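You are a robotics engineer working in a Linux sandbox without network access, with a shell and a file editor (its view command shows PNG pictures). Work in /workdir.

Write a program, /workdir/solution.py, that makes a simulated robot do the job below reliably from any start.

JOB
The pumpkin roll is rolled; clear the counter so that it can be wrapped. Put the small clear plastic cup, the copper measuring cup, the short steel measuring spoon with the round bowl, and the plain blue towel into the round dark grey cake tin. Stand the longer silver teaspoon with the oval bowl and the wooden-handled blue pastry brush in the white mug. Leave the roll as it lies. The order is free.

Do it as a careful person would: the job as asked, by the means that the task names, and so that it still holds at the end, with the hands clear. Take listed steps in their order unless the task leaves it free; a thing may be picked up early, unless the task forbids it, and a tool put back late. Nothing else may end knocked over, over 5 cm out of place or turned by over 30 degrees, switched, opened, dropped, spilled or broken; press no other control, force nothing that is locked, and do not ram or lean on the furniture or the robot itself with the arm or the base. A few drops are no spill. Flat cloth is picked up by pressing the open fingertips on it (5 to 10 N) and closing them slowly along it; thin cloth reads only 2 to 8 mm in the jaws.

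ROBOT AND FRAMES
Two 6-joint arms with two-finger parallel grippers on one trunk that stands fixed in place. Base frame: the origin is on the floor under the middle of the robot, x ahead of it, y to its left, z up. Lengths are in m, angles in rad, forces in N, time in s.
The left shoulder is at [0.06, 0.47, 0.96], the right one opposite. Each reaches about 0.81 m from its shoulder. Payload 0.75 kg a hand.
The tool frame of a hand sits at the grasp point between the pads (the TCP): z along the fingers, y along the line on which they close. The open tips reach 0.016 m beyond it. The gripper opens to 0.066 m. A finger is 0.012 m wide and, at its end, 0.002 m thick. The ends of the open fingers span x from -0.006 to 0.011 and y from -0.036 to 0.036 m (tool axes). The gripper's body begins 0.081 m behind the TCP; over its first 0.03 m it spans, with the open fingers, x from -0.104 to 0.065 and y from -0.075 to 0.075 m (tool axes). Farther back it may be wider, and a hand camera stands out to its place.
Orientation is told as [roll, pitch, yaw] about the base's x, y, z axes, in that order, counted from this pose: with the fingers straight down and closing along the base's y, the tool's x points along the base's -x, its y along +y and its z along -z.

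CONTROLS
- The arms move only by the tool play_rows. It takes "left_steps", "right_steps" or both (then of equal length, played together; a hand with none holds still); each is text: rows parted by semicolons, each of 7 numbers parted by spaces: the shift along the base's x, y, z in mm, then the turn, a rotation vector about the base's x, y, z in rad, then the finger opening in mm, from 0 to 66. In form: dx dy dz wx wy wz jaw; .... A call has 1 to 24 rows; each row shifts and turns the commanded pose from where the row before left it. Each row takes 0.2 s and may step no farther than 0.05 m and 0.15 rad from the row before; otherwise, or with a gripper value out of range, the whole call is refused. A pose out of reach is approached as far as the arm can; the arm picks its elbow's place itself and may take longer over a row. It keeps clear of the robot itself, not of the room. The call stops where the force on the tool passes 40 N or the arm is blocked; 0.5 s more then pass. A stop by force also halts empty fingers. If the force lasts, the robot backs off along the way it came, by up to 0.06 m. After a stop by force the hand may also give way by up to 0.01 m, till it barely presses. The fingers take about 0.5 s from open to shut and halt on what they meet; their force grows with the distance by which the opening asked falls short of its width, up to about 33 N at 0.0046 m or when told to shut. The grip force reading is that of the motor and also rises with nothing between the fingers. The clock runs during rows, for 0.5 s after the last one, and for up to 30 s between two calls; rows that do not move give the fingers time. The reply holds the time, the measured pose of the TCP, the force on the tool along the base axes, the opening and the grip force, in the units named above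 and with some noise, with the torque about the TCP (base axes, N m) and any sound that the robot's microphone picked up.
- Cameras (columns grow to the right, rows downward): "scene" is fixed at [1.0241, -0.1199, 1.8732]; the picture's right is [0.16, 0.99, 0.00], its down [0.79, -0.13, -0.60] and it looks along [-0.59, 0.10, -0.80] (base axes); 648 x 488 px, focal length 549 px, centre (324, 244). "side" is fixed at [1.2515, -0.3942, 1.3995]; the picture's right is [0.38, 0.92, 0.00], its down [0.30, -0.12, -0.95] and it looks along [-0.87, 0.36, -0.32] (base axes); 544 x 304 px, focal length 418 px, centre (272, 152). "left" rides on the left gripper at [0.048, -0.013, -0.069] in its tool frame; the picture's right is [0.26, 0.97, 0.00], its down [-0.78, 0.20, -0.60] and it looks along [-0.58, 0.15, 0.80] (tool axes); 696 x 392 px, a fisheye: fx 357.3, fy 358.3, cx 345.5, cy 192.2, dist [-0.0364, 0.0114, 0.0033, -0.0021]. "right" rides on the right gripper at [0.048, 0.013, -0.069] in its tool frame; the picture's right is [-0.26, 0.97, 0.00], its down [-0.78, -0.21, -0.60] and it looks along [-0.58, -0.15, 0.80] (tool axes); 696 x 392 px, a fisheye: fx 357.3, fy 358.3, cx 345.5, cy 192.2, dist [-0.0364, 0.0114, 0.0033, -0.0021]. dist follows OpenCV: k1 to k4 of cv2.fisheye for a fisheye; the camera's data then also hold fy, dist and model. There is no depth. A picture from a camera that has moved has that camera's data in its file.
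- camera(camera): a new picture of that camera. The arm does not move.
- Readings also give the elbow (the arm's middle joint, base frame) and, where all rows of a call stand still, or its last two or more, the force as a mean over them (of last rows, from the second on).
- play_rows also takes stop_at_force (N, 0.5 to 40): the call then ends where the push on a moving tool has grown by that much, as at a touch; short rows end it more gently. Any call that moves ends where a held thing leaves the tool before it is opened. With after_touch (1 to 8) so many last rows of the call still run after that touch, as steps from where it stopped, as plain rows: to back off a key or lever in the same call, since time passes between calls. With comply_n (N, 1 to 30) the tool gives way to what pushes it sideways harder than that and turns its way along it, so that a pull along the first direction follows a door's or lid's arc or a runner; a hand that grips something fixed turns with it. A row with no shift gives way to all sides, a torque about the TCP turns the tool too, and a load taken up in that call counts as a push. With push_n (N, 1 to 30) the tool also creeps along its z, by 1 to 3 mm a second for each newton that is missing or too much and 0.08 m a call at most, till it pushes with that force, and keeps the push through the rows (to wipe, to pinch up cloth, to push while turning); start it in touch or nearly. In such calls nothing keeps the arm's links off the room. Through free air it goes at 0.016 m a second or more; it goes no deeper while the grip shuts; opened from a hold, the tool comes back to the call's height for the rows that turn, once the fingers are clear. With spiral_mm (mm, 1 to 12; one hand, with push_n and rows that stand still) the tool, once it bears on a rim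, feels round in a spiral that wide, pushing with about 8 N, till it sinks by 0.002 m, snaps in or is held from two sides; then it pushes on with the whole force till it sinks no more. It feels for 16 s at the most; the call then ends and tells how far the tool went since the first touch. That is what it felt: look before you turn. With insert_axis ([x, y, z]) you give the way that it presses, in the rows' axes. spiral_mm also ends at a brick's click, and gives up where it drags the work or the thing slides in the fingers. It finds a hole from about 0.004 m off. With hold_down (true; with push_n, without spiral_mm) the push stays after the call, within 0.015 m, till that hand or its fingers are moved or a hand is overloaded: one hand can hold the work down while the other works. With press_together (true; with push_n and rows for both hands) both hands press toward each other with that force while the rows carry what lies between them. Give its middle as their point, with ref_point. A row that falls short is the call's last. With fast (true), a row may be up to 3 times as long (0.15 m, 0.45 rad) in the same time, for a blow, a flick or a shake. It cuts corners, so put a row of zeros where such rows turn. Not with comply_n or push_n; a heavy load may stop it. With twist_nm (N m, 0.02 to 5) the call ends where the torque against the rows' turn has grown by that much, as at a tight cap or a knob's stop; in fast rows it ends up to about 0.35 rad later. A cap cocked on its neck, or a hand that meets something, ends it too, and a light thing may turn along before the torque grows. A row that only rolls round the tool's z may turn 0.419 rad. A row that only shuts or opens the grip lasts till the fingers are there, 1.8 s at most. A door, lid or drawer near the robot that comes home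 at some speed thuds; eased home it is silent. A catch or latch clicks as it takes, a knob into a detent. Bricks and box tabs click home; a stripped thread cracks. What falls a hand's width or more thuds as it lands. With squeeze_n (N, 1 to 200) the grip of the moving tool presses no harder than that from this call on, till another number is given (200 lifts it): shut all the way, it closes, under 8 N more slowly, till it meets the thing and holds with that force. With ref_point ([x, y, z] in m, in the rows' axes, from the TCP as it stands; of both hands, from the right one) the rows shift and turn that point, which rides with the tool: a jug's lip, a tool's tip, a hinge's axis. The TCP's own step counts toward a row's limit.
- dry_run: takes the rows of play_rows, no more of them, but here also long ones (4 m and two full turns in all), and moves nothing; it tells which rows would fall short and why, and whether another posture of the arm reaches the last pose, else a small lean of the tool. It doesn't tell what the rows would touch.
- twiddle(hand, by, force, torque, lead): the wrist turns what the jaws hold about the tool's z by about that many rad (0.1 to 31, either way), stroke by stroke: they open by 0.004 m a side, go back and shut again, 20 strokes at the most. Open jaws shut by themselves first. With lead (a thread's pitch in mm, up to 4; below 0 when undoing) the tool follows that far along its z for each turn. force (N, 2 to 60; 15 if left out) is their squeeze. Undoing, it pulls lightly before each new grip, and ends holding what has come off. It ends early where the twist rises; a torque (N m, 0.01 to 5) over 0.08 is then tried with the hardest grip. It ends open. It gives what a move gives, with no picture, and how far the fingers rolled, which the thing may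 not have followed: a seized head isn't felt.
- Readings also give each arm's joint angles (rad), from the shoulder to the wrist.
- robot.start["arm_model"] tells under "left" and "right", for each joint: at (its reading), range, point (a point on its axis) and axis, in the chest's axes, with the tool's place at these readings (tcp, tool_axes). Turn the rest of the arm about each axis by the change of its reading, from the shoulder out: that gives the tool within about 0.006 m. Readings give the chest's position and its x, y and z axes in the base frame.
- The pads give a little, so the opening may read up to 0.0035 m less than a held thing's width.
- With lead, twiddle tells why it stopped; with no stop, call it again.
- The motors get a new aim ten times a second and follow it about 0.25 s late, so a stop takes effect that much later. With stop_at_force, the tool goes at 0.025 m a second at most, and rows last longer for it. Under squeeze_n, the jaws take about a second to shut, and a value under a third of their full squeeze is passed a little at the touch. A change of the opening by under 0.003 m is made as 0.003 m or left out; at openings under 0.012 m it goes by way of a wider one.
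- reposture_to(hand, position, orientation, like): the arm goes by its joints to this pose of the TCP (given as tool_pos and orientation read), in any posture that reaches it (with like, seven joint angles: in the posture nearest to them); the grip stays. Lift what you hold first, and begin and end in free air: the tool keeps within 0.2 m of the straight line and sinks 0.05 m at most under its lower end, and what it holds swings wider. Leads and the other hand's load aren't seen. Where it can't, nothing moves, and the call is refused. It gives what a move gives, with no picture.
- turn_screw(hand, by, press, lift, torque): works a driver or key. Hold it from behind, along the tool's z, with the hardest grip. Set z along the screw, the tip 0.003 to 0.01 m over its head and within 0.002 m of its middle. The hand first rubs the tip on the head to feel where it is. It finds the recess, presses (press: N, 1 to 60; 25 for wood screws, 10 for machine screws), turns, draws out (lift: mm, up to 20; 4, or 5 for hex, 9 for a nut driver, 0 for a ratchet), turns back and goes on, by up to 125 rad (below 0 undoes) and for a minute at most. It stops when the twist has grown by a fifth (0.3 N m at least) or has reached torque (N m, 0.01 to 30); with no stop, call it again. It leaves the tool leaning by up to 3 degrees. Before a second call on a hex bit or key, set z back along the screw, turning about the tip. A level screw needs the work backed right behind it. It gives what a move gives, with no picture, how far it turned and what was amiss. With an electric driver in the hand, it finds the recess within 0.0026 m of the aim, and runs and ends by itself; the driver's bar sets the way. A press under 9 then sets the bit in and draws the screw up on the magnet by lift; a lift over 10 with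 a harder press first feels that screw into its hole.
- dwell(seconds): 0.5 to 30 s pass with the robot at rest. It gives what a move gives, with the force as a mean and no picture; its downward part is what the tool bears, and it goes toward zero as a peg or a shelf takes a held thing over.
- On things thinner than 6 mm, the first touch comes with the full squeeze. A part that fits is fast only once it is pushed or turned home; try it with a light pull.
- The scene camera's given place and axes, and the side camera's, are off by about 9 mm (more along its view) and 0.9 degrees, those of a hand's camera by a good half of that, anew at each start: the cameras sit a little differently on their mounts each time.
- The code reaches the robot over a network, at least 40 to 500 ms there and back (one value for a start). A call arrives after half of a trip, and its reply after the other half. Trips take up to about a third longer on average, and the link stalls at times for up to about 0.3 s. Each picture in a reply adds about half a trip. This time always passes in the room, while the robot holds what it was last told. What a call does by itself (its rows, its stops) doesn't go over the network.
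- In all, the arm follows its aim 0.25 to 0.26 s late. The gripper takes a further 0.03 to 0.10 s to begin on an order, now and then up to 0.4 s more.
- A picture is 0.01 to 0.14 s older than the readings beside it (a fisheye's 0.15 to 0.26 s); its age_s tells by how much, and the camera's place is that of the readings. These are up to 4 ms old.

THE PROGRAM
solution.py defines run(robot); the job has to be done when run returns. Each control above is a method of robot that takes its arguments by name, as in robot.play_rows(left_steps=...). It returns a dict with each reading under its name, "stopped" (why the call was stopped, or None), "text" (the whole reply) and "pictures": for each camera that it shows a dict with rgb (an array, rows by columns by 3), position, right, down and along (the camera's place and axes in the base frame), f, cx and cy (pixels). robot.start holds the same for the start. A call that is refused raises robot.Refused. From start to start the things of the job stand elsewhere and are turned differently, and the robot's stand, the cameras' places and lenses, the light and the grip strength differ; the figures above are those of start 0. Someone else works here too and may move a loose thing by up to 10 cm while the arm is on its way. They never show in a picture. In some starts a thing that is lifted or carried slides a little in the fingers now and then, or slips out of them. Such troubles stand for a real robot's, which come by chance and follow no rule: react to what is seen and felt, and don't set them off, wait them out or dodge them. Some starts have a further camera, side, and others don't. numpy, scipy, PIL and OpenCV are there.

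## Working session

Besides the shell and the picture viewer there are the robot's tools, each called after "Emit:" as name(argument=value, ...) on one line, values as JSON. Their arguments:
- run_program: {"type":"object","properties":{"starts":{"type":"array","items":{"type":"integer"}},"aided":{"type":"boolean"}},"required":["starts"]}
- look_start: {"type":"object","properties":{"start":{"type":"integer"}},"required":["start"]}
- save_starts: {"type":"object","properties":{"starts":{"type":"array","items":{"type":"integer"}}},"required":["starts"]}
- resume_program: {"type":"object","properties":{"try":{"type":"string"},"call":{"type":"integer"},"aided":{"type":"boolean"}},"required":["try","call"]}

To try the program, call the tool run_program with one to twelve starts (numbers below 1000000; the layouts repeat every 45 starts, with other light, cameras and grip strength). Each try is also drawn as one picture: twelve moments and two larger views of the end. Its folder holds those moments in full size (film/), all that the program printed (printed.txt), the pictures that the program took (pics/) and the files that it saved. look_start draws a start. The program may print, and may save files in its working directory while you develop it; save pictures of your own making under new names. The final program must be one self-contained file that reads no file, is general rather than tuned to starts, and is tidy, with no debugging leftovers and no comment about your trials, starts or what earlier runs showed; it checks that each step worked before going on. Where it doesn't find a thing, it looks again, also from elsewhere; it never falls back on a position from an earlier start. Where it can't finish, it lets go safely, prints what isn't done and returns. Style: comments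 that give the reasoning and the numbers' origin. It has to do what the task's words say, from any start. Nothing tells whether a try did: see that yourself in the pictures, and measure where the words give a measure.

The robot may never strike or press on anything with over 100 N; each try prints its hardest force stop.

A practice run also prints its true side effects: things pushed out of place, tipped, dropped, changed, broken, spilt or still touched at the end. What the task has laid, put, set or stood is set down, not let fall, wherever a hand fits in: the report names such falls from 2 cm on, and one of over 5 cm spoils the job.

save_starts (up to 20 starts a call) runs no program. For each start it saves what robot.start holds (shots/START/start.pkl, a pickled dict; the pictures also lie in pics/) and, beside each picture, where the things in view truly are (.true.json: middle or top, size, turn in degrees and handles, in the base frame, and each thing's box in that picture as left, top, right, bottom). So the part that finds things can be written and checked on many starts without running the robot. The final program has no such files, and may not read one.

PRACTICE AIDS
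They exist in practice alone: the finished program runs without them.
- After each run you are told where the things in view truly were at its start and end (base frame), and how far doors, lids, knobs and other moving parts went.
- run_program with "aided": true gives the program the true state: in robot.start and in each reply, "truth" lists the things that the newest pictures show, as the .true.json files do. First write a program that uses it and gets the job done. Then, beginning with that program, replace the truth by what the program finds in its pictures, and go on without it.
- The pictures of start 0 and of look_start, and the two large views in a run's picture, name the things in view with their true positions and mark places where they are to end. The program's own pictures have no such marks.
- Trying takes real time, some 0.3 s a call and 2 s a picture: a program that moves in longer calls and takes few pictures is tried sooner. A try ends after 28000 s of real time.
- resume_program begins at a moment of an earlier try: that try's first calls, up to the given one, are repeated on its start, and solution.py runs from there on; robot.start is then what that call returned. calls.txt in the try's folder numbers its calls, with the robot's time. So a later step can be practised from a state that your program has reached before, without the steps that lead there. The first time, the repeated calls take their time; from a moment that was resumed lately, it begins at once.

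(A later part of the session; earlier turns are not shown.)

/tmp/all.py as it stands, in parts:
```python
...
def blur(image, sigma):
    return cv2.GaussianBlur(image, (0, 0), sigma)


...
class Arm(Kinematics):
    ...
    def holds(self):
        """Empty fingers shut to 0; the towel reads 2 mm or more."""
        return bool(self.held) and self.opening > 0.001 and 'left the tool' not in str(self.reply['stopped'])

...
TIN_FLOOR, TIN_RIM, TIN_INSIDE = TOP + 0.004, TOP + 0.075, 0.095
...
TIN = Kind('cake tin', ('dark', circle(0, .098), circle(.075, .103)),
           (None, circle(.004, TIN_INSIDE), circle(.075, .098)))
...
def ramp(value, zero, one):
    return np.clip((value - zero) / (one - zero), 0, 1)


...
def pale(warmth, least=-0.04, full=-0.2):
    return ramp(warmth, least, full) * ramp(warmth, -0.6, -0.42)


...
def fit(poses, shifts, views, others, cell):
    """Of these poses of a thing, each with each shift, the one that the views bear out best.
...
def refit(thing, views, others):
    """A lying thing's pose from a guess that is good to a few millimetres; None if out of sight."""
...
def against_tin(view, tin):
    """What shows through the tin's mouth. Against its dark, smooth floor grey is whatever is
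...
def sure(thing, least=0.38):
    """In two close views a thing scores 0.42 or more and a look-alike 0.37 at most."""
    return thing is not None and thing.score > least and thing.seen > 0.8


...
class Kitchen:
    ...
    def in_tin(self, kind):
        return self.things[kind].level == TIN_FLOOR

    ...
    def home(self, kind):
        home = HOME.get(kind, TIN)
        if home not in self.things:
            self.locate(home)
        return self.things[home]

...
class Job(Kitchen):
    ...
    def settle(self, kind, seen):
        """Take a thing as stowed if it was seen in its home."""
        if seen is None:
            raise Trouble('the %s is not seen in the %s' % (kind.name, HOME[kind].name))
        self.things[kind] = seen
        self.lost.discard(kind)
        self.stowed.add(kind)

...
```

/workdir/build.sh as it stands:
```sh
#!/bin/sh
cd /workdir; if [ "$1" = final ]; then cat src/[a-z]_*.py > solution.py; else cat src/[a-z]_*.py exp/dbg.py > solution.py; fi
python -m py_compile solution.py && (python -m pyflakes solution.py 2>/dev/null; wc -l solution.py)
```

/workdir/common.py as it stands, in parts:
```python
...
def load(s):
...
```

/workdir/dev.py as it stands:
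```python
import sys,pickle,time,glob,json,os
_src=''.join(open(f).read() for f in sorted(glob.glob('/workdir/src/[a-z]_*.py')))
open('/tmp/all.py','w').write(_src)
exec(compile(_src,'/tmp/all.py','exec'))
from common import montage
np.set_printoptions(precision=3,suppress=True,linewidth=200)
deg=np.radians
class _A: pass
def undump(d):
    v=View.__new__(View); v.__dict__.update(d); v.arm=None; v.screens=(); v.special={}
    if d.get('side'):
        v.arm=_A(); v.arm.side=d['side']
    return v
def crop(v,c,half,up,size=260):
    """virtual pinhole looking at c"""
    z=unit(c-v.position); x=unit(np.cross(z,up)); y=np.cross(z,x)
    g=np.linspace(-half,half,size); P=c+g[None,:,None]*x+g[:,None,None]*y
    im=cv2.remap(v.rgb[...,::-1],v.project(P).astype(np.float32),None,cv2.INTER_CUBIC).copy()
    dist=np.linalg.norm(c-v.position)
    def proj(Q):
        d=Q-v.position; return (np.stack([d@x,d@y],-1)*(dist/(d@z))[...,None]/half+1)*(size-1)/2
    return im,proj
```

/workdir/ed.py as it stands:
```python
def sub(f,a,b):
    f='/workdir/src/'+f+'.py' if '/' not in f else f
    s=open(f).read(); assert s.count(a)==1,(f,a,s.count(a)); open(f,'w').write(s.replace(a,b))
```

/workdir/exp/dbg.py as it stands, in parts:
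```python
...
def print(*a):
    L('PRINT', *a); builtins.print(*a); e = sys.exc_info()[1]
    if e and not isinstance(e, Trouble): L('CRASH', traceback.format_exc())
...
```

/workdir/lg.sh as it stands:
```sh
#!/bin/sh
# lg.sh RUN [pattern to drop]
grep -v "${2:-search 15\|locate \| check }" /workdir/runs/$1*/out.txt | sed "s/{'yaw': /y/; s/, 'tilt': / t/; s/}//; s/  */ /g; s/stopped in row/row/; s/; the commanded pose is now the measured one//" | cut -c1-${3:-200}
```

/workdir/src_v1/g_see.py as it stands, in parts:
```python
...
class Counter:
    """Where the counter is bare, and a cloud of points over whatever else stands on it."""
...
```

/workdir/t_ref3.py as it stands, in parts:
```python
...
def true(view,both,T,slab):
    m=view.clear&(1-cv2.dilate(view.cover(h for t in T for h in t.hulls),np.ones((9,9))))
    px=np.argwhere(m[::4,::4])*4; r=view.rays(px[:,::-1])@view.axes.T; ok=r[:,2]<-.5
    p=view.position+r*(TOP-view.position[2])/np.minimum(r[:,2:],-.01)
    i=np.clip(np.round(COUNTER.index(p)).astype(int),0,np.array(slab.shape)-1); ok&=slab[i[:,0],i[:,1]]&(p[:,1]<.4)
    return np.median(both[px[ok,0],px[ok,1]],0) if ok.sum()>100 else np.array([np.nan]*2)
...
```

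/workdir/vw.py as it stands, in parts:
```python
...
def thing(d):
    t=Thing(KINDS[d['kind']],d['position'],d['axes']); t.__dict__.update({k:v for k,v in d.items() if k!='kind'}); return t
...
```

```bash
cd /workdir && cat > /tmp/p.py <<'EOF'
from ed import sub
sub('g_see','''def pale(warmth, least=-0.04, full=-0.2):
''','''def pale(warmth, least=-0.035, full=-0.1):
    """Cooler than the counter, but not blue. In warm light, what mirrors it is hardly cooler."""
''')
sub('g_see',"""    'pale': lambda warmth, light, red: pale(warmth),
    'grey': lambda warmth, light, red: pale(warmth) * ramp(light, -0.45, -0.2),
    'white': lambda warmth, light, red: pale(warmth) * ramp(light, -0.9, -0.5),
    'steel': lambda warmth, light, red: pale(warmth) * ramp(blur(light, 2), -0.85, -0.55),
""","""    'grey': lambda warmth, light, red: pale(warmth) * ramp(light, -0.45, -0.2),
    'steel': lambda warmth, light, red: pale(warmth) * ramp(blur(light, 2), -1.2, -0.7),
    'pale': lambda warmth, light, red: pale(warmth, -0.04, -0.2),
    'white': lambda warmth, light, red: pale(warmth, -0.04, -0.2) * ramp(light, -0.9, -0.5),
""")
sub('j_watch','"""In two close views a thing scores 0.42 or more and a look-alike 0.37 at most."""','"""In two close views a thing mostly scores 0.4 to 0.7, and a chance match 0.35 at most."""')
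sub('j_watch',"sure(found[0], 0.28)","sure(found[0], 0.3)")
sub('j_watch',"sure(match, 0.21)","sure(match, 0.22)")
sub('j_watch',"""            thing, others = self.things[kind], self.others(kind, *[TIN] * self.in_tin(kind))
            again = refit(thing, views, others)
            if sure(again):
                # A partial view must not spoil a pose that it bears out nearly as well.
                if fit([thing], np.zeros((1, 3)), views, others, 0.001).score < 0.8 * again.score:
""","""            thing, shown, others = self.things[kind], views, self.others(kind)
            if self.in_tin(kind):
                shown, others = [against_tin(view, self.things[TIN]) for view in views], self.others(kind, TIN)
            again = refit(thing, shown, others)
            if sure(again):
                # A partial view must not spoil a pose that it bears out nearly as well.
                if fit([thing], np.zeros((1, 3)), shown, others, 0.001).score < 0.8 * again.score:
""")
sub('j_watch',"        return self.things[kind].level == TIN_FLOOR","        return self.things[kind].level == TIN_FLOOR and TIN in self.things")
sub('j_watch',"""        self.towel = None           # points on it
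""","""        self.fallen = Counter()     # those that have slipped out: the tries left to take them again
        self.towel = None           # points on it
""")
sub('a_head',"import copy\n","import copy\nfrom collections import Counter\n")
sub('k_job',"""            self.lost.add(thing.kind)
        arm.held = None
""","""            self.lost.add(thing.kind)
            self.fallen[thing.kind] = 0 if arm.holds() else 3
        arm.held = None
""")
sub('k_job',"""        if home.kind is TIN and self.in_tin(kind):
            return self.settle(kind, thing)
""","""        if home.kind is TIN and self.in_tin(kind):
            # What has fallen in is still to be set down, and in a place that leaves room for the rest.
            self.fallen[kind] -= 1
            if self.fallen[kind] < 0:
                return self.settle(kind, thing)
""")
EOF
python /tmp/p.py; ./build.sh
```

```text
2226 solution.py
```

Emit:
run_program(starts=[39,6,31,28,24,21], aided=true)

```text
start 39: the program ran to its end; ended at 630 s after 332 calls; force stops 0; side effects: none; picture: runs/034_start39/film.png
truly, at the start (base frame, m): small clear cup middle [0.545, 0.067, 0.936], turned 132.0 degrees; cake tin middle [0.455, 0.25, 0.947], turned 90.0 degrees; copper measuring cup middle [0.568, 0.029, 0.925], turned 78.0 degrees; steel measuring spoon middle [0.45, 0.084, 0.917], turned 90.0 degrees; plain tea towel middle [0.469, 0.46, 0.912], its own corners [[0.571, 0.379, 0.91], [0.572, 0.385, 0.912], [0.564, 0.383, 0.914], [0.562, 0.381, 0.916]], 26% lying open; teaspoon middle [0.348, 0.08, 0.917], turned -31.0 degrees; mug middle [0.551, -0.2, 0.957], turned -27.0 degrees; pastry brush middle [0.38, -0.04, 0.916], turned 180.0 degrees; dial middle [0.51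, -0.36, 0.958], turned to 0.0 degrees (shut 0.0, open 355.0); kitchen timer middle [0.51, -0.36, 0.927], turned 100.0 degrees; kitchen scale middle [0.59, -0.51, 0.919], turned 90.0 degrees; kitchen scale tare button middle [0.676, -0.455, 0.929], slid to -0.0 (shut 0.0, open 0.002); left sink cover middle [0.57, 0.257, 0.903], turned 90.0 degrees
truly, at the end (base frame, m): small clear cup middle [0.451, 0.173, 0.931], turned 27.0 degrees; cake tin middle [0.455, 0.25, 0.947], turned 90.0 degrees; copper measuring cup middle [0.498, 0.262, 0.929], turned 147.0 degrees; steel measuring spoon middle [0.427, 0.275, 0.917], turned -113.0 degrees; plain tea towel middle [0.453, 0.241, 0.935], its own corners [[0.403, 0.233, 0.915], [0.422, 0.219, 0.915], [0.415, 0.204, 0.915], [0.412, 0.196, 0.915]], 11% lying open; teaspoon middle [0.559, -0.196, 0.983], turned 170.0 degrees; mug middle [0.551, -0.2, 0.957], turned -27.0 degrees; pastry brush middle [0.563, -0.195, 1.012], turned 171.0 degrees; dial middle [0.51, -0.36, 0.958], turned to 0.0 degrees (shut 0.0, open 355.0); kitchen timer middle [0.51, -0.36, 0.927], turned 100.0 degrees; pumpkin roll middle [0.48, 0.631, 0.945]; right sink cover middle [0.57, 0.553, 0.903], turned 90.0 degrees; kitchen scale middle [0.59, -0.51, 0.919], turned 90.0 degrees; left sink cover middle [0.57, 0.257, 0.903], turned 90.0 degrees; stand mixer speed dial middle [0.575, -0.717, 1.198], turned to 0.0 degrees (shut 0.0, open 120.0)
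truly, parts that move: dial turns from 0 (shut) to 355 (open) degrees: 0 at the start, 0 to 0 on the way, 0 at the end; kitchen scale tare button slides from 0 (shut) to 2 (open) mm: -0 at the start, -0 to -0 on the way, -0 at the end; stand mixer speed dial turns from 0 (shut) to 120 (open) degrees: 0 at the start, 0 to 0 on the way, 0 at the end; tap lever turns from 0 (shut) to 55 (open) degrees: 0 at the start, 0 to 0 on the way, 0 at the end
no longer in its place: measuring spoon
the fingers missed the teaspoon
the left arm stopped: stopped in row 15 (left hand): the held thing left the tool; the commanded pose is now the measured one
The counter is cleared.

start 6: the program ran to its end; ended at 672 s after 354 calls; force stops 1, the hardest at 40 N; side effects: none; picture: runs/034_start6/film.png
truly, at the start (base frame, m): small clear cup middle [0.595, 0.018, 0.936], turned 132.0 degrees; cake tin middle [0.505, 0.2, 0.947], turned 90.0 degrees; copper measuring cup middle [0.618, -0.021, 0.925], turned 78.0 degrees; steel measuring spoon middle [0.5, 0.034, 0.917], turned 90.0 degrees; plain tea towel middle [0.519, 0.41, 0.912], its own corners [[0.621, 0.329, 0.91], [0.622, 0.335, 0.912], [0.614, 0.334, 0.914], [0.612, 0.331, 0.916]], 26% lying open; teaspoon middle [0.44, -0.041, 0.917], turned -177.0 degrees; mug middle [0.654, -0.218, 0.957], turned -66.0 degrees; pastry brush middle [0.43, -0.09, 0.916], turned -180.0 degrees; pumpkin roll middle [0.53, 0.582, 0.945]; steel handled bowl middle [0.478, 0.751, 0.984], turned -110.0 degrees; right sink cover middle [0.619, 0.503, 0.903], turned 90.0 degrees
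truly, at the end (base frame, m): small clear cup middle [0.569, 0.178, 0.936], turned 169.0 degrees; cake tin middle [0.505, 0.2, 0.947], turned 90.0 degrees; copper measuring cup middle [0.501, 0.15, 0.929], turned -9.0 degrees; steel measuring spoon middle [0.507, 0.24, 0.917], turned -134.0 degrees; plain tea towel middle [0.501, 0.188, 0.939], its own corners [[0.44, 0.199, 0.915], [0.441, 0.195, 0.917], [0.444, 0.194, 0.918], [0.44, 0.197, 0.92]], 11% lying open; teaspoon middle [0.671, -0.203, 0.982], turned 176.0 degrees; mug middle [0.654, -0.218, 0.957], turned -66.0 degrees; pastry brush middle [0.675, -0.206, 1.012], turned 174.0 degrees; dial middle [0.56, -0.41, 0.958], turned to 0.0 degrees (shut 0.0, open 355.0); pumpkin roll middle [0.53, 0.582, 0.945]; kitchen timer middle [0.56, -0.41, 0.927], turned 100.0 degrees; right sink cover middle [0.619, 0.503, 0.903], turned 90.0 degrees; steel handled bowl middle [0.478, 0.751, 0.984], turned -110.0 degrees
truly, parts that move: dial turns from 0 (shut) to 355 (open) degrees: 0 at the start, 0 to 0 on the way, 0 at the end; kitchen scale tare button slides from 0 (shut) to 2 (open) mm: -0 at the start, -0 to -0 on the way, -0 at the end; tap lever turns from 0 (shut) to 55 (open) degrees: 0 at the start, 0 to 0 on the way, 0 at the end
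the left arm stopped: stopped in row 5 (left hand): the force on the tool passed its limit at 40 N (the readings are from after the stop); the commanded pose is now the measured one
the left arm stopped: stopped in row 5 (left hand): the held thing left the tool; the commanded pose is now the measured one
the left arm stopped: stopped in row 15 (left hand): the held thing left the tool; the commanded pose is now the measured one
The counter is cleared.

start 31: the program ran to its end; ended at 725 s after 367 calls; force stops 0; side effects: none; picture: runs/034_start31/film.png
truly, at the start (base frame, m): small clear cup middle [0.545, 0.067, 0.936], turned 132.0 degrees; cake tin middle [0.455, 0.25, 0.947], turned 90.0 degrees; copper measuring cup middle [0.568, 0.029, 0.925], turned 78.0 degrees; steel measuring spoon middle [0.45, 0.084, 0.917], turned 90.0 degrees; plain tea towel middle [0.469, 0.46, 0.912], its own corners [[0.571, 0.379, 0.91], [0.572, 0.385, 0.912], [0.564, 0.383, 0.914], [0.562, 0.381, 0.916]], 26% lying open; teaspoon middle [0.35, 0.03, 0.917], turned -180.0 degrees; mug middle [0.535, -0.141, 0.957], turned 9.0 degrees; pastry brush middle [0.38, -0.04, 0.916], turned 180.0 degrees; dial middle [0.51, -0.36, 0.958], turned to 0.0 degrees (shut 0.0, open 355.0); kitchen timer middle [0.51, -0.36, 0.927], turned 100.0 degrees; stand mixer speed dial middle [0.575, -0.717, 1.198], turned to 0.0 degrees (shut 0.0, open 120.0); kitchen scale middle [0.59, -0.51, 0.919], turned 90.0 degrees; left sink cover middle [0.57, 0.257, 0.903], turned 90.0 degrees; kitchen scale tare button middle [0.676, -0.455, 0.929], slid to -0.0 (shut 0.0, open 0.002)
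truly, at the end (base frame, m): small clear cup middle [0.523, 0.212, 0.933], turned -165.0 degrees; cake tin middle [0.455, 0.25, 0.947], turned 90.0 degrees; copper measuring cup middle [0.42, 0.221, 0.929], turned -15.0 degrees; steel measuring spoon middle [0.49, 0.263, 0.917], turned 26.0 degrees; plain tea towel middle [0.467, 0.255, 0.939], its own corners [[0.497, 0.329, 0.915], [0.482, 0.336, 0.915], [0.489, 0.332, 0.915], [0.497, 0.332, 0.917]], 12% lying open; teaspoon middle [0.532, -0.134, 0.978], turned 173.0 degrees; mug middle [0.535, -0.141, 0.957], turned 9.0 degrees; pastry brush middle [0.502, -0.175, 1.019], turned 72.0 degrees; dial middle [0.51, -0.36, 0.958], turned to 0.0 degrees (shut 0.0, open 355.0); kitchen timer middle [0.51, -0.36, 0.927], turned 100.0 degrees; pumpkin roll middle [0.48, 0.631, 0.945]; right sink cover middle [0.57, 0.553, 0.903], turned 90.0 degrees; left sink cover middle [0.57, 0.257, 0.903], turned 90.0 degrees; kitchen scale middle [0.59, -0.51, 0.919], turned 90.0 degrees; stand mixer speed dial middle [0.575, -0.717, 1.198], turned to 0.0 degrees (shut 0.0, open 120.0)
truly, parts that move: dial turns from 0 (shut) to 355 (open) degrees: 0 at the start, 0 to 0 on the way, 0 at the end; stand mixer speed dial turns from 0 (shut) to 120 (open) degrees: 0 at the start, 0 to 0 on the way, 0 at the end; kitchen scale tare button slides from 0 (shut) to 2 (open) mm: -0 at the start, -0 to -0 on the way, -0 at the end
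the fingers missed the pastry brush
something is in the way of the pastry brush
The counter is cleared.

start 28: the program ran to its end; ended at 692 s after 327 calls; force stops 0; side effects: none; picture: runs/034_start28/film.png
truly, at the start (base frame, m): small clear cup middle [0.595, 0.117, 0.936], turned 132.0 degrees; cake tin middle [0.505, 0.3, 0.947], turned 90.0 degrees; copper measuring cup middle [0.618, 0.079, 0.925], turned 78.0 degrees; steel measuring spoon middle [0.5, 0.134, 0.917], turned 90.0 degrees; plain tea towel middle [0.519, 0.51, 0.912], its own corners [[0.621, 0.429, 0.91], [0.622, 0.435, 0.912], [0.614, 0.433, 0.914], [0.612, 0.431, 0.916]], 26% lying open; teaspoon middle [0.4, 0.08, 0.917], turned -180.0 degrees; mug middle [0.613, -0.178, 0.957], turned 92.0 degrees; pastry brush middle [0.443, 0.021, 0.916], turned 173.0 degrees; dial middle [0.56, -0.31, 0.958], turned to 0.0 degrees (shut 0.0, open 355.0); stand mixer speed dial middle [0.625, -0.667, 1.198], turned to 0.0 degrees (shut 0.0, open 120.0); kitchen timer middle [0.56, -0.31, 0.927], turned 100.0 degrees; kitchen scale middle [0.64, -0.46, 0.919], turned 90.0 degrees
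truly, at the end (base frame, m): small clear cup middle [0.57, 0.265, 0.934], turned -176.0 degrees; cake tin middle [0.505, 0.3, 0.947], turned 90.0 degrees; copper measuring cup middle [0.524, 0.346, 0.929], turned -177.0 degrees; steel measuring spoon middle [0.465, 0.285, 0.92], turned -65.0 degrees; plain tea towel middle [0.501, 0.295, 0.93], its own corners [[0.503, 0.214, 0.915], [0.548, 0.24, 0.916], [0.545, 0.24, 0.918], [0.581, 0.251, 0.953]], 12% lying open; teaspoon middle [0.593, -0.216, 0.985], turned 45.0 degrees; mug middle [0.614, -0.178, 0.957], turned 92.0 degrees; pastry brush middle [0.599, -0.219, 1.017], turned 46.0 degrees; dial middle [0.56, -0.31, 0.958], turned to 0.0 degrees (shut 0.0, open 355.0); kitchen timer middle [0.56, -0.31, 0.927], turned 100.0 degrees; pumpkin roll middle [0.53, 0.681, 0.945]; stand mixer speed dial middle [0.625, -0.667, 1.198], turned to 0.0 degrees (shut 0.0, open 120.0); left sink cover middle [0.62, 0.307, 0.903], turned 90.0 degrees; kitchen scale middle [0.64, -0.46, 0.919], turned 90.0 degrees
truly, parts that move: dial turns from 0 (shut) to 355 (open) degrees: 0 at the start, 0 to 0 on the way, 0 at the end; stand mixer speed dial turns from 0 (shut) to 120 (open) degrees: 0 at the start, 0 to 0 on the way, 0 at the end; kitchen scale tare button slides from 0 (shut) to 2 (open) mm: -0 at the start, -0 to -0 on the way, -0 at the end; tap lever turns from 0 (shut) to 55 (open) degrees: 0 at the start, 0 to 0 on the way, 0 at the end
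The counter is cleared.

start 24: the program ran to its end; ended at 612 s after 298 calls; force stops 0; side effects: none; picture: runs/034_start24/film.png
truly, at the start (base frame, m): small clear cup middle [0.595, 0.167, 0.936], turned 132.0 degrees; cake tin middle [0.505, 0.35, 0.947], turned 90.0 degrees; copper measuring cup middle [0.618, 0.129, 0.925], turned 78.0 degrees; steel measuring spoon middle [0.5, 0.184, 0.917], turned 90.0 degrees; plain tea towel middle [0.519, 0.56, 0.912], its own corners [[0.621, 0.479, 0.91], [0.622, 0.485, 0.912], [0.614, 0.483, 0.914], [0.612, 0.481, 0.916]], 26% lying open; teaspoon middle [0.42, 0.161, 0.917], turned -61.0 degrees; mug middle [0.551, -0.093, 0.957], turned 157.0 degrees; pastry brush middle [0.43, 0.06, 0.916], turned 180.0 degrees; stand mixer speed dial middle [0.625, -0.617, 1.198], turned to 0.0 degrees (shut 0.0, open 120.0); dial middle [0.56, -0.26, 0.958], turned to 0.0 degrees (shut 0.0, open 355.0); kitchen timer middle [0.56, -0.26, 0.927], turned 100.0 degrees; kitchen scale middle [0.64, -0.41, 0.919], turned 90.0 degrees
truly, at the end (base frame, m): small clear cup middle [0.576, 0.353, 0.937], turned -156.0 degrees; cake tin middle [0.505, 0.35, 0.947], turned 90.0 degrees; copper measuring cup middle [0.479, 0.306, 0.929], turned -6.0 degrees; steel measuring spoon middle [0.497, 0.395, 0.921], turned -9.0 degrees; plain tea towel middle [0.503, 0.346, 0.936], its own corners [[0.58, 0.324, 0.914], [0.579, 0.324, 0.916], [0.576, 0.32, 0.918], [0.575, 0.314, 0.919]], 9% lying open; teaspoon middle [0.57, -0.112, 0.976], turned 101.0 degrees; mug middle [0.551, -0.093, 0.957], turned 156.0 degrees; pastry brush middle [0.553, -0.109, 1.02], turned 24.0 degrees; dial middle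 [0.56, -0.26, 0.958], turned to 0.0 degrees (shut 0.0, open 355.0); kitchen timer middle [0.56, -0.26, 0.927], turned 100.0 degrees; stand mixer speed dial middle [0.625, -0.617, 1.198], turned to 0.0 degrees (shut 0.0, open 120.0); left sink cover middle [0.62, 0.357, 0.903], turned 90.0 degrees; kitchen scale middle [0.64, -0.41, 0.919], turned 90.0 degrees; pumpkin roll middle [0.53, 0.731, 0.945]
truly, parts that move: stand mixer speed dial turns from 0 (shut) to 120 (open) degrees: 0 at the start, 0 to 0 on the way, 0 at the end; dial turns from 0 (shut) to 355 (open) degrees: 0 at the start, 0 to 0 on the way, 0 at the end; kitchen scale tare button slides from 0 (shut) to 2 (open) mm: -0 at the start, -0 to -0 on the way, -0 at the end
The counter is cleared.

start 21: the program ran to its end; ended at 740 s after 369 calls; force stops 0; side effects: none; picture: runs/034_start21/film.png
truly, at the start (base frame, m): small clear cup middle [0.695, 0.017, 0.936], turned 132.0 degrees; cake tin middle [0.605, 0.2, 0.947], turned 90.0 degrees; copper measuring cup middle [0.718, -0.021, 0.925], turned 78.0 degrees; steel measuring spoon middle [0.6, 0.034, 0.917], turned 90.0 degrees; plain tea towel middle [0.619, 0.41, 0.912], its own corners [[0.721, 0.329, 0.91], [0.722, 0.335, 0.912], [0.714, 0.333, 0.914], [0.712, 0.331, 0.916]], 26% lying open; teaspoon middle [0.458, 0.035, 0.917], turned 90.0 degrees; mug middle [0.721, -0.184, 0.957], turned 121.0 degrees; pastry brush middle [0.53, -0.09, 0.916], turned 180.0 degrees; pumpkin roll middle [0.63, 0.581, 0.945]
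truly, at the end (base frame, m): small clear cup middle [0.695, 0.017, 0.936], turned 132.0 degrees; cake tin middle [0.605, 0.2, 0.947], turned 90.0 degrees; copper measuring cup middle [0.718, -0.021, 0.925], turned 78.0 degrees; steel measuring spoon middle [0.637, 0.18, 0.918], turned 144.0 degrees; plain tea towel middle [0.597, 0.171, 0.942], its own corners [[0.635, 0.228, 0.916], [0.609, 0.218, 0.916], [0.599, 0.215, 0.915], [0.577, 0.212, 0.915]], 9% lying open; teaspoon middle [0.743, -0.182, 0.98], turned -156.0 degrees; mug middle [0.721, -0.184, 0.957], turned 121.0 degrees; pastry brush middle [0.743, -0.176, 1.009], turned -118.0 degrees; dial middle [0.66, -0.41, 0.958], turned to 0.0 degrees (shut 0.0, open 355.0); pumpkin roll middle [0.63, 0.581, 0.945]; kitchen timer middle [0.66, -0.41, 0.927], turned 100.0 degrees
truly, parts that move: dial turns from 0 (shut) to 355 (open) degrees: 0 at the start, 0 to 0 on the way, 0 at the end; kitchen scale tare button slides from 0 (shut) to 2 (open) mm: -0 at the start, -0 to -0 on the way, -0 at the end; tap lever turns from 0 (shut) to 55 (open) degrees: 0 at the start, 0 to 0 on the way, 0 at the end
no way to take the clear cup to the cake tin
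no way to take the copper cup to the cake tin
no longer in its place: measuring spoon
no way to take the pastry brush to the mug
no way to take the clear cup to the cake tin
no way to take the copper cup to the cake tin
no way to take the clear cup to the cake tin
no way to take the copper cup to the cake tin
the left arm stopped: stopped in row 16 (left hand): the held thing left the tool; the commanded pose is now the measured one
Not put away: clear cup, copper cup
```

```bash
cd /workdir && ./lg.sh 034_start6 'xxx' 230 | awk '/\[126/,/stow measuring/'; echo;  ./lg.sh 034_start31 'search' 190 | awk '/\[19[45] /,/\[206/' | grep check;  ./lg.sh 034_start31 'search\|locate\| check' 190 | awk '/\[281/,/=== audit/'; sed -n 122,127p runs/034_start6/calls.txt
```

```text
[126 249s] STOPPED row 5 (left hand): the held thing left the tool time: 249.4 left_tool_pos: [0.4786, 0.1482, 0.9879] left_orientation: [0.218, -0.702, -2.319] left_force: [5.6, -1.1, 0.5] left_ft_torque: [-0.06, 0.2, -0.09] left
[126 249s] PRINT the left arm stopped: row 5 (left hand): the held thing left the tool
[126 249s] let go at opening 13.3
[127 251s] === stow copper cup
[127 251s] locate copper cup
[130 256s] search 1 copper cup [410. 559. 925.] yaw 322 rest 1 sc 0.24 seen 0.34 ['0.22', '0.19'] TRUE@130 [512. 142. 929.] y7.0 t180 1s
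[137 267s] search 3 copper cup [322.5 158.9 932.4] yaw 231 rest 6 sc 0.12 seen 0.85 [] TRUE@137 [512. 142. 929.] y7.0 t180 0s
[137 267s] search 3 copper cup [495.5 141. 929. ] yaw 7 rest 0 sc 0.61 seen 1.79 [] TRUE@137 [512. 142. 929.] y7.0 t180 0s
[137 267s] check 3 cake :0.42/1.30/3 mug:0.41/0.45/2 pastr:0.41/0.39/3 teasp:0.41/0.40/2 measu:0.49/0.46/0 coppe:0.00/0.00/8
[137 267s] direct 6.0 ('left', 'tilt 29 roll 7 cost 3.7 open 66', 'x 0.000', 'drop', 'tilt 26 roll 6 cost 2.4 open 66') 1s
[143 279s] check 2 cake :0.34/0.30/3 mug:0.41/0.45/2 pastr:0.41/0.39/3 teasp:0.20/1.00/1 measu:0.26/1.17/1 coppe:0.00/0.55/6
[145 283s] reach miss [0.1 0.3 4.2] turn [-0.2 0.4 0.4] F [ 7.9 -1.3 14.2]
[146 285s] shut opening 54.6 grip 2.6
[149 289s] lifted opening 53.9
[149 289s] drop tilt 28 roll 7 cost 2.1 open 66 [481.9 152.3 938.8] lean 89 end 1
[151 292s] check 1 cake :0.33/0.32/3 mug:0.41/0.45/2 pastr:0.41/0.39/3 teasp:0.41/0.40/2 measu:0.47/0.41/2
[155 298s] reach miss [ 0.5 0.3 -0.4] turn [-0.1 0.2 0.1] F [ 4.5 -1.8 6.3]
[155 298s] let go at opening 53.9
[162 306s] search 2 copper cup [486. 151.5 929. ] yaw 350 rest 0 sc 0.67 seen 1.28 [] TRUE@162 [501. 150. 929.] y-9.0 t180 0s
[162 306s] === stow measuring spoon

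[200 377s] check 2 cake :0.30/0.36/1 mug:0.27/0.23/2 pastr:0.26/0.40/3
[281 562s] lifted opening 16.3
[281 562s] drop tilt 55 roll -1 cost 7.2 open 41 [ 518. -174. 1094.3] lean 7 end 1
[287 575s] drop tilt 55 roll 1 cost 6.8 open 41 [ 507.2 -173.7 1094.1] lean 7 end 1
[291 580s] in hand pastry brush [ 523.2 -148.6 1050.5] sc 0.31 seen 0.52 shift [0. 0. 0.] turn [0. 0. 0.] TRUE@291 [ 514. -163. 1123.] y56.0 t99 0s
[294 585s] reach miss [-0.4 0.8 42.4] turn [ 3.1 -1.7 -1. ] F [ 9.6 1.2 28.1]
[295 587s] PRINT something is in the way of the pastry brush
[298 598s] drop tilt 53 roll -6 cost 7.9 open 41 [ 522.9 -174.8 1094.6] lean 7 end 1
[303 610s] drop tilt 54 roll -6 cost 7.9 open 41 [ 520.9 -176.7 1094.2] lean 8 end 1
[307 614s] in hand pastry brush [ 516.7 -149. 1043.9] sc 0.37 seen 0.67 shift [-5. -0. -1.] turn [0. 0. 0.] TRUE@307 [ 517. -165. 1117.] y120.0 t94 0s
[311 620s] reach miss [0.1 0. 2.1] turn [ 0.3 -0.2 -0.2] F [6.3 0.2 8.2]
[311 620s] let go at opening 16.3
[317 626s] standing pastry brush [ 516.1 -154.2 942.7] sc 0.30 seen 0.39 [ 511.5 -169.4 996.7] TRUE@317 [ 502. -175. 1019.] y72.0 t105 1s
[317 626s] === audit
122 239.6 s play_rows
123 245.1 s play_rows
124 245.2 s camera
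125 246.9 s play_rows
126 249.4 s play_rows
127 250.6 s play_rows
```

View /workdir/runs/034_start31/film.png

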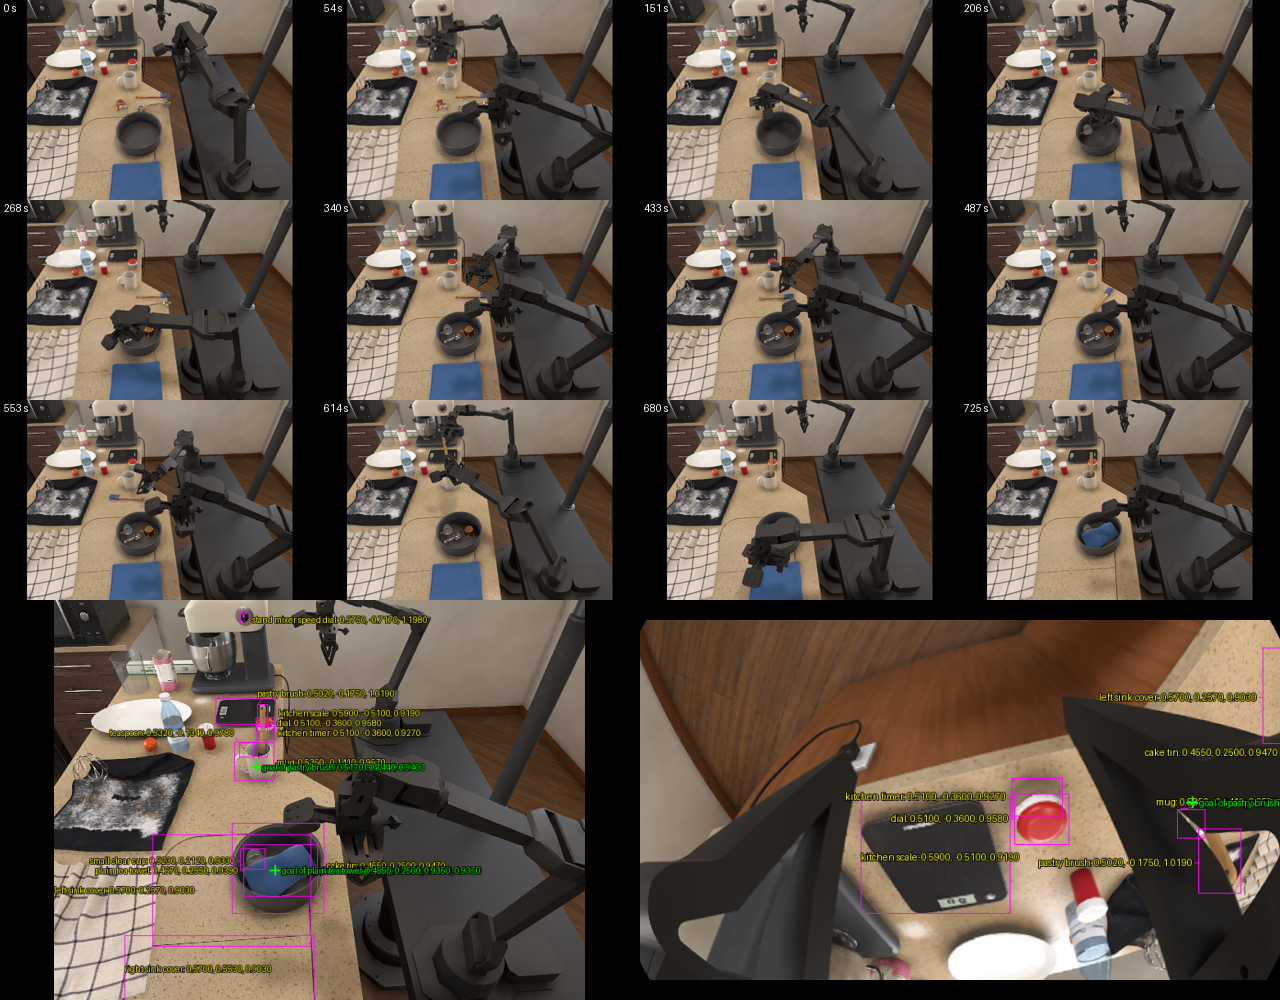

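```bash
cd /workdir && for d in runs/0{2,3}*_start*; do [ -f $d/out.txt ] && awk '/=== /{c=$0; sub(/.*=== /,"",c)} /shut opening/{ if (c=="stow teaspoon") printf "%s ", $(NF-2) }' $d/out.txt; done; echo; python vw.py 034_start39 teas 0.1 169 176 189
```

```text
7.0 7.7 7.3 4.6 6.5 4.3 7.2 4.6 7.5 4.6 7.7 4.3 7.8 7.0 8.1 6.8 6.7 6.8 7.4 6.8 7.0 7.9 4.8 6.6 8.5 7.0 6.8 4.4 8.1 6.8 4.8 6.4 6.7 7.3 4.7 7.8 7.0 4.4 8.1 4.5 7.0 7.0 4.6 7.3 7.2 7.0 4.5 6.4 4.7 7.3 4.2 6.5 6.5 6.5 7.1 7.0 6.9 6.6 7.0 0.0 4.6 6.5 4.6 8.0 
```

View /tmp/m.png

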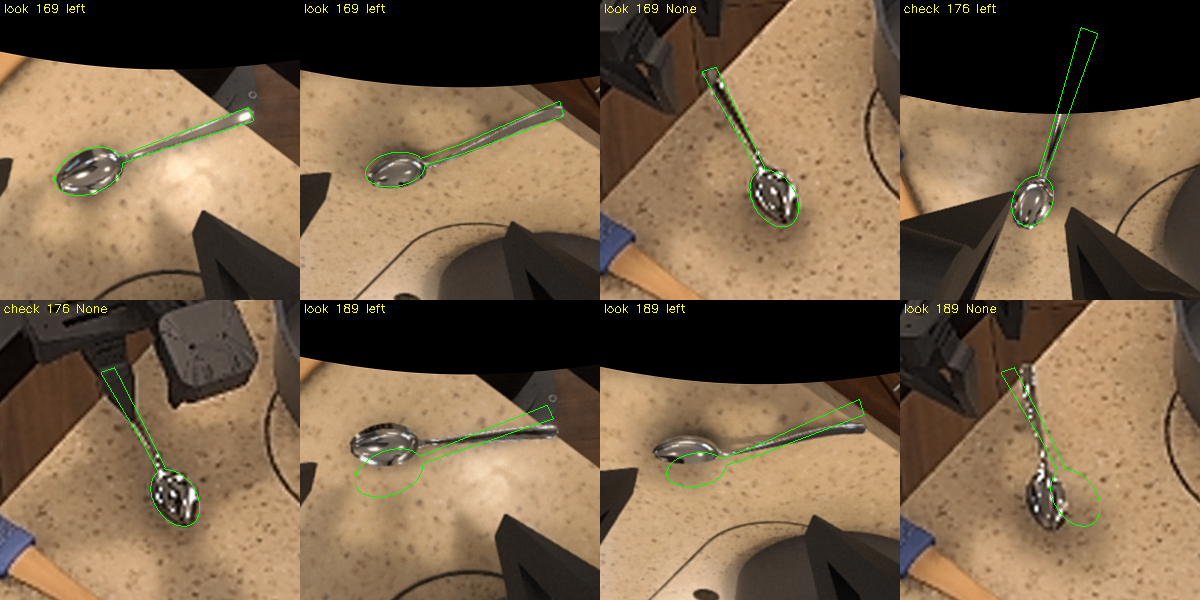

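```bash
cd /workdir && cat > /tmp/s.py <<'EOF'
import json,glob,numpy as np
S=np.array([[.06,.47],[.06,-.47]])
rows=[]
for n in range(40):
    T={}
    for f in glob.glob('shots/%d/pics/*.true.json'%n):
        d=json.load(open(f)); d=d if isinstance(d,list) else d.get('things',d)
        for t in d: T[t['name']]=t
    def dist(k): return np.linalg.norm(S-T[k]['centre'][:2],axis=1) if k in T else np.zeros(2)
    rows.append((dist('copper measuring cup').min(),n,T['copper measuring cup']['centre'][:2],dist('small clear cup').min(),dist('mug').min(),dist('cake tin').min()))
for r in sorted(rows)[::-1][:16]: print('%.3f start %d %s clear %.3f mug %.3f tin %.3f'%r)
import collections; print(collections.Counter(tuple(np.round(r[2],2)) for r in rows))
EOF
python /tmp/s.py; cat t_moves.py | head -30; python t_moves.py 2>&1 | tail -40
```

```text
0.797 start 21 [0.718, -0.021] clear 0.780 mug 0.720 tin 0.608
0.751 start 22 [0.668, 0.029] clear 0.710 mug 0.660 tin 0.542
0.723 start 36 [0.668, 0.079] clear 0.683 mug 0.718 tin 0.523
0.723 start 34 [0.668, 0.079] clear 0.683 mug 0.697 tin 0.523
0.723 start 10 [0.668, 0.079] clear 0.683 mug 0.678 tin 0.523
0.723 start 2 [0.668, 0.079] clear 0.683 mug 0.690 tin 0.523
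0.716 start 29 [0.618, -0.021] clear 0.701 mug 0.615 tin 0.521
0.716 start 6 [0.618, -0.021] clear 0.700 mug 0.645 tin 0.521
0.711 start 37 [0.618, 0.029] clear 0.670 mug 0.615 tin 0.496
0.711 start 35 [0.618, 0.029] clear 0.670 mug 0.632 tin 0.496
0.711 start 26 [0.618, 0.029] clear 0.670 mug 0.576 tin 0.496
0.711 start 16 [0.618, 0.029] clear 0.670 mug 0.583 tin 0.496
0.711 start 13 [0.618, 0.029] clear 0.669 mug 0.678 tin 0.496
0.697 start 30 [0.668, 0.129] clear 0.659 mug 0.724 tin 0.509
0.681 start 28 [0.618, 0.079] clear 0.641 mug 0.625 tin 0.476
0.681 start 12 [0.618, 0.079] clear 0.641 mug 0.687 tin 0.476
Counter({(np.float64(0.57), np.float64(0.03)): 10, (np.float64(0.62), np.float64(0.03)): 5, (np.float64(0.62), np.float64(0.08)): 4, (np.float64(0.67), np.float64(0.08)): 4, (np.float64(0.62), np.float64(0.13)): 4, (np.float64(0.57), np.float64(0.08)): 3, (np.float64(0.57), np.float64(0.13)): 3, (np.float64(0.62), np.float64(-0.02)): 2, (np.float64(0.57), np.float64(-0.07)): 2, (np.float64(0.72), np.float64(-0.02)): 1, (np.float64(0.67), np.float64(0.03)): 1, (np.float64(0.67), np.float64(0.13)): 1})
import glob,pickle,numpy as np,sys
np.set_printoptions(precision=3,suppress=True)
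for d in sorted(glob.glob('runs/0*')):
    try: D=pickle.load(open(d+'/data.pkl','rb'))
    except Exception: continue
    last={}
    for e in [e for e in D if isinstance(e,dict)]:
        for name,t in e.get('truth',{}).items():
            c=np.array(t['centre'])
            if name in last:
                p,n=last[name]
                held=any(a.get('held') for a in e.get('arms',{}).values())
                if 0.02<np.linalg.norm((c-p)[:2])<0.13 and abs(c[2]-p[2])<0.002 and not held:
                    print(d[5:],e['n'],name,p,'->',c[:2],'d %.3f'%np.linalg.norm(c-p),'dist',np.array([np.hypot(c[0]-.06,c[1]-s) for s in (.47,-.47)]).min().round(3))
            last[name]=(c,e['n'])
014_start3 157 teaspoon [0.359 0.113 0.917] -> [0.34  0.137] d 0.031 dist 0.435
015_start0 87 copper measuring cup [0.618 0.079 0.925] -> [0.701 0.051] d 0.088 dist 0.766
015_start0 119 copper measuring cup [0.701 0.051 0.925] -> [0.605 0.069] d 0.098 dist 0.677
015_start0 377 copper measuring cup [0.599 0.073 0.925] -> [0.619 0.078] d 0.021 dist 0.683
017_start2 231 pastry brush [0.48  0.01  0.916] -> [0.575 0.037] d 0.099 dist 0.673
017_start7 119 steel measuring spoon [0.45  0.084 0.917] -> [0.459 0.021] d 0.064 dist 0.601
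017_start9 160 teaspoon [0.344 0.056 0.917] -> [0.404 0.056] d 0.060 dist 0.538
018_start10 217 teaspoon [0.445 0.125 0.917] -> [0.444 0.103] d 0.022 dist 0.531
018_start15 109 steel handled bowl [0.428 0.7   0.984] -> [0.449 0.745] d 0.050 dist 0.476
019_start15 236 pastry brush [ 0.38  -0.14   0.916] -> [ 0.462 -0.145] d 0.082 dist 0.517
020_start16 130 steel measuring spoon [0.5   0.084 0.917] -> [0.523 0.017] d 0.071 dist 0.648
020_start6 127 copper measuring cup [ 0.61  -0.016  0.925] -> [ 0.594 -0.002] d 0.021 dist 0.71
022_start12 67 mug [ 0.644 -0.109  0.957] -> [ 0.706 -0.153] d 0.076 dist 0.72
022_start3 64 copper measuring cup [0.568 0.079 0.925] -> [ 0.569 -0.004] d 0.083 dist 0.69
022_start8 113 copper measuring cup [0.571 0.081 0.925] -> [0.508 0.086] d 0.063 dist 0.59
026_start0 206 pastry brush [0.472 0.043 0.916] -> [0.564 0.043] d 0.092 dist 0.661
027_start0 115 copper measuring cup [0.618 0.079 0.925] -> [0.604 0.094] d 0.021 dist 0.661
027_start0 149 steel measuring spoon [0.5   0.134 0.917] -> [0.526 0.074] d 0.065 dist 0.612
027_start30 62 copper measuring cup [0.668 0.129 0.925] -> [0.717 0.048] d 0.095 dist 0.781
033_start38 88 copper measuring cup [0.568 0.029 0.925] -> [0.519 0.052] d 0.054 dist 0.621
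034_start21 120 steel measuring spoon [0.524 0.015 0.917] -> [ 0.613 -0.015] d 0.094 dist 0.716
034_start31 213 pastry brush [ 0.38  -0.04   0.916] -> [ 0.479 -0.038] d 0.099 dist 0.602
034_start39 126 steel measuring spoon [0.45  0.084 0.917] -> [0.512 0.018] d 0.091 dist 0.639
```

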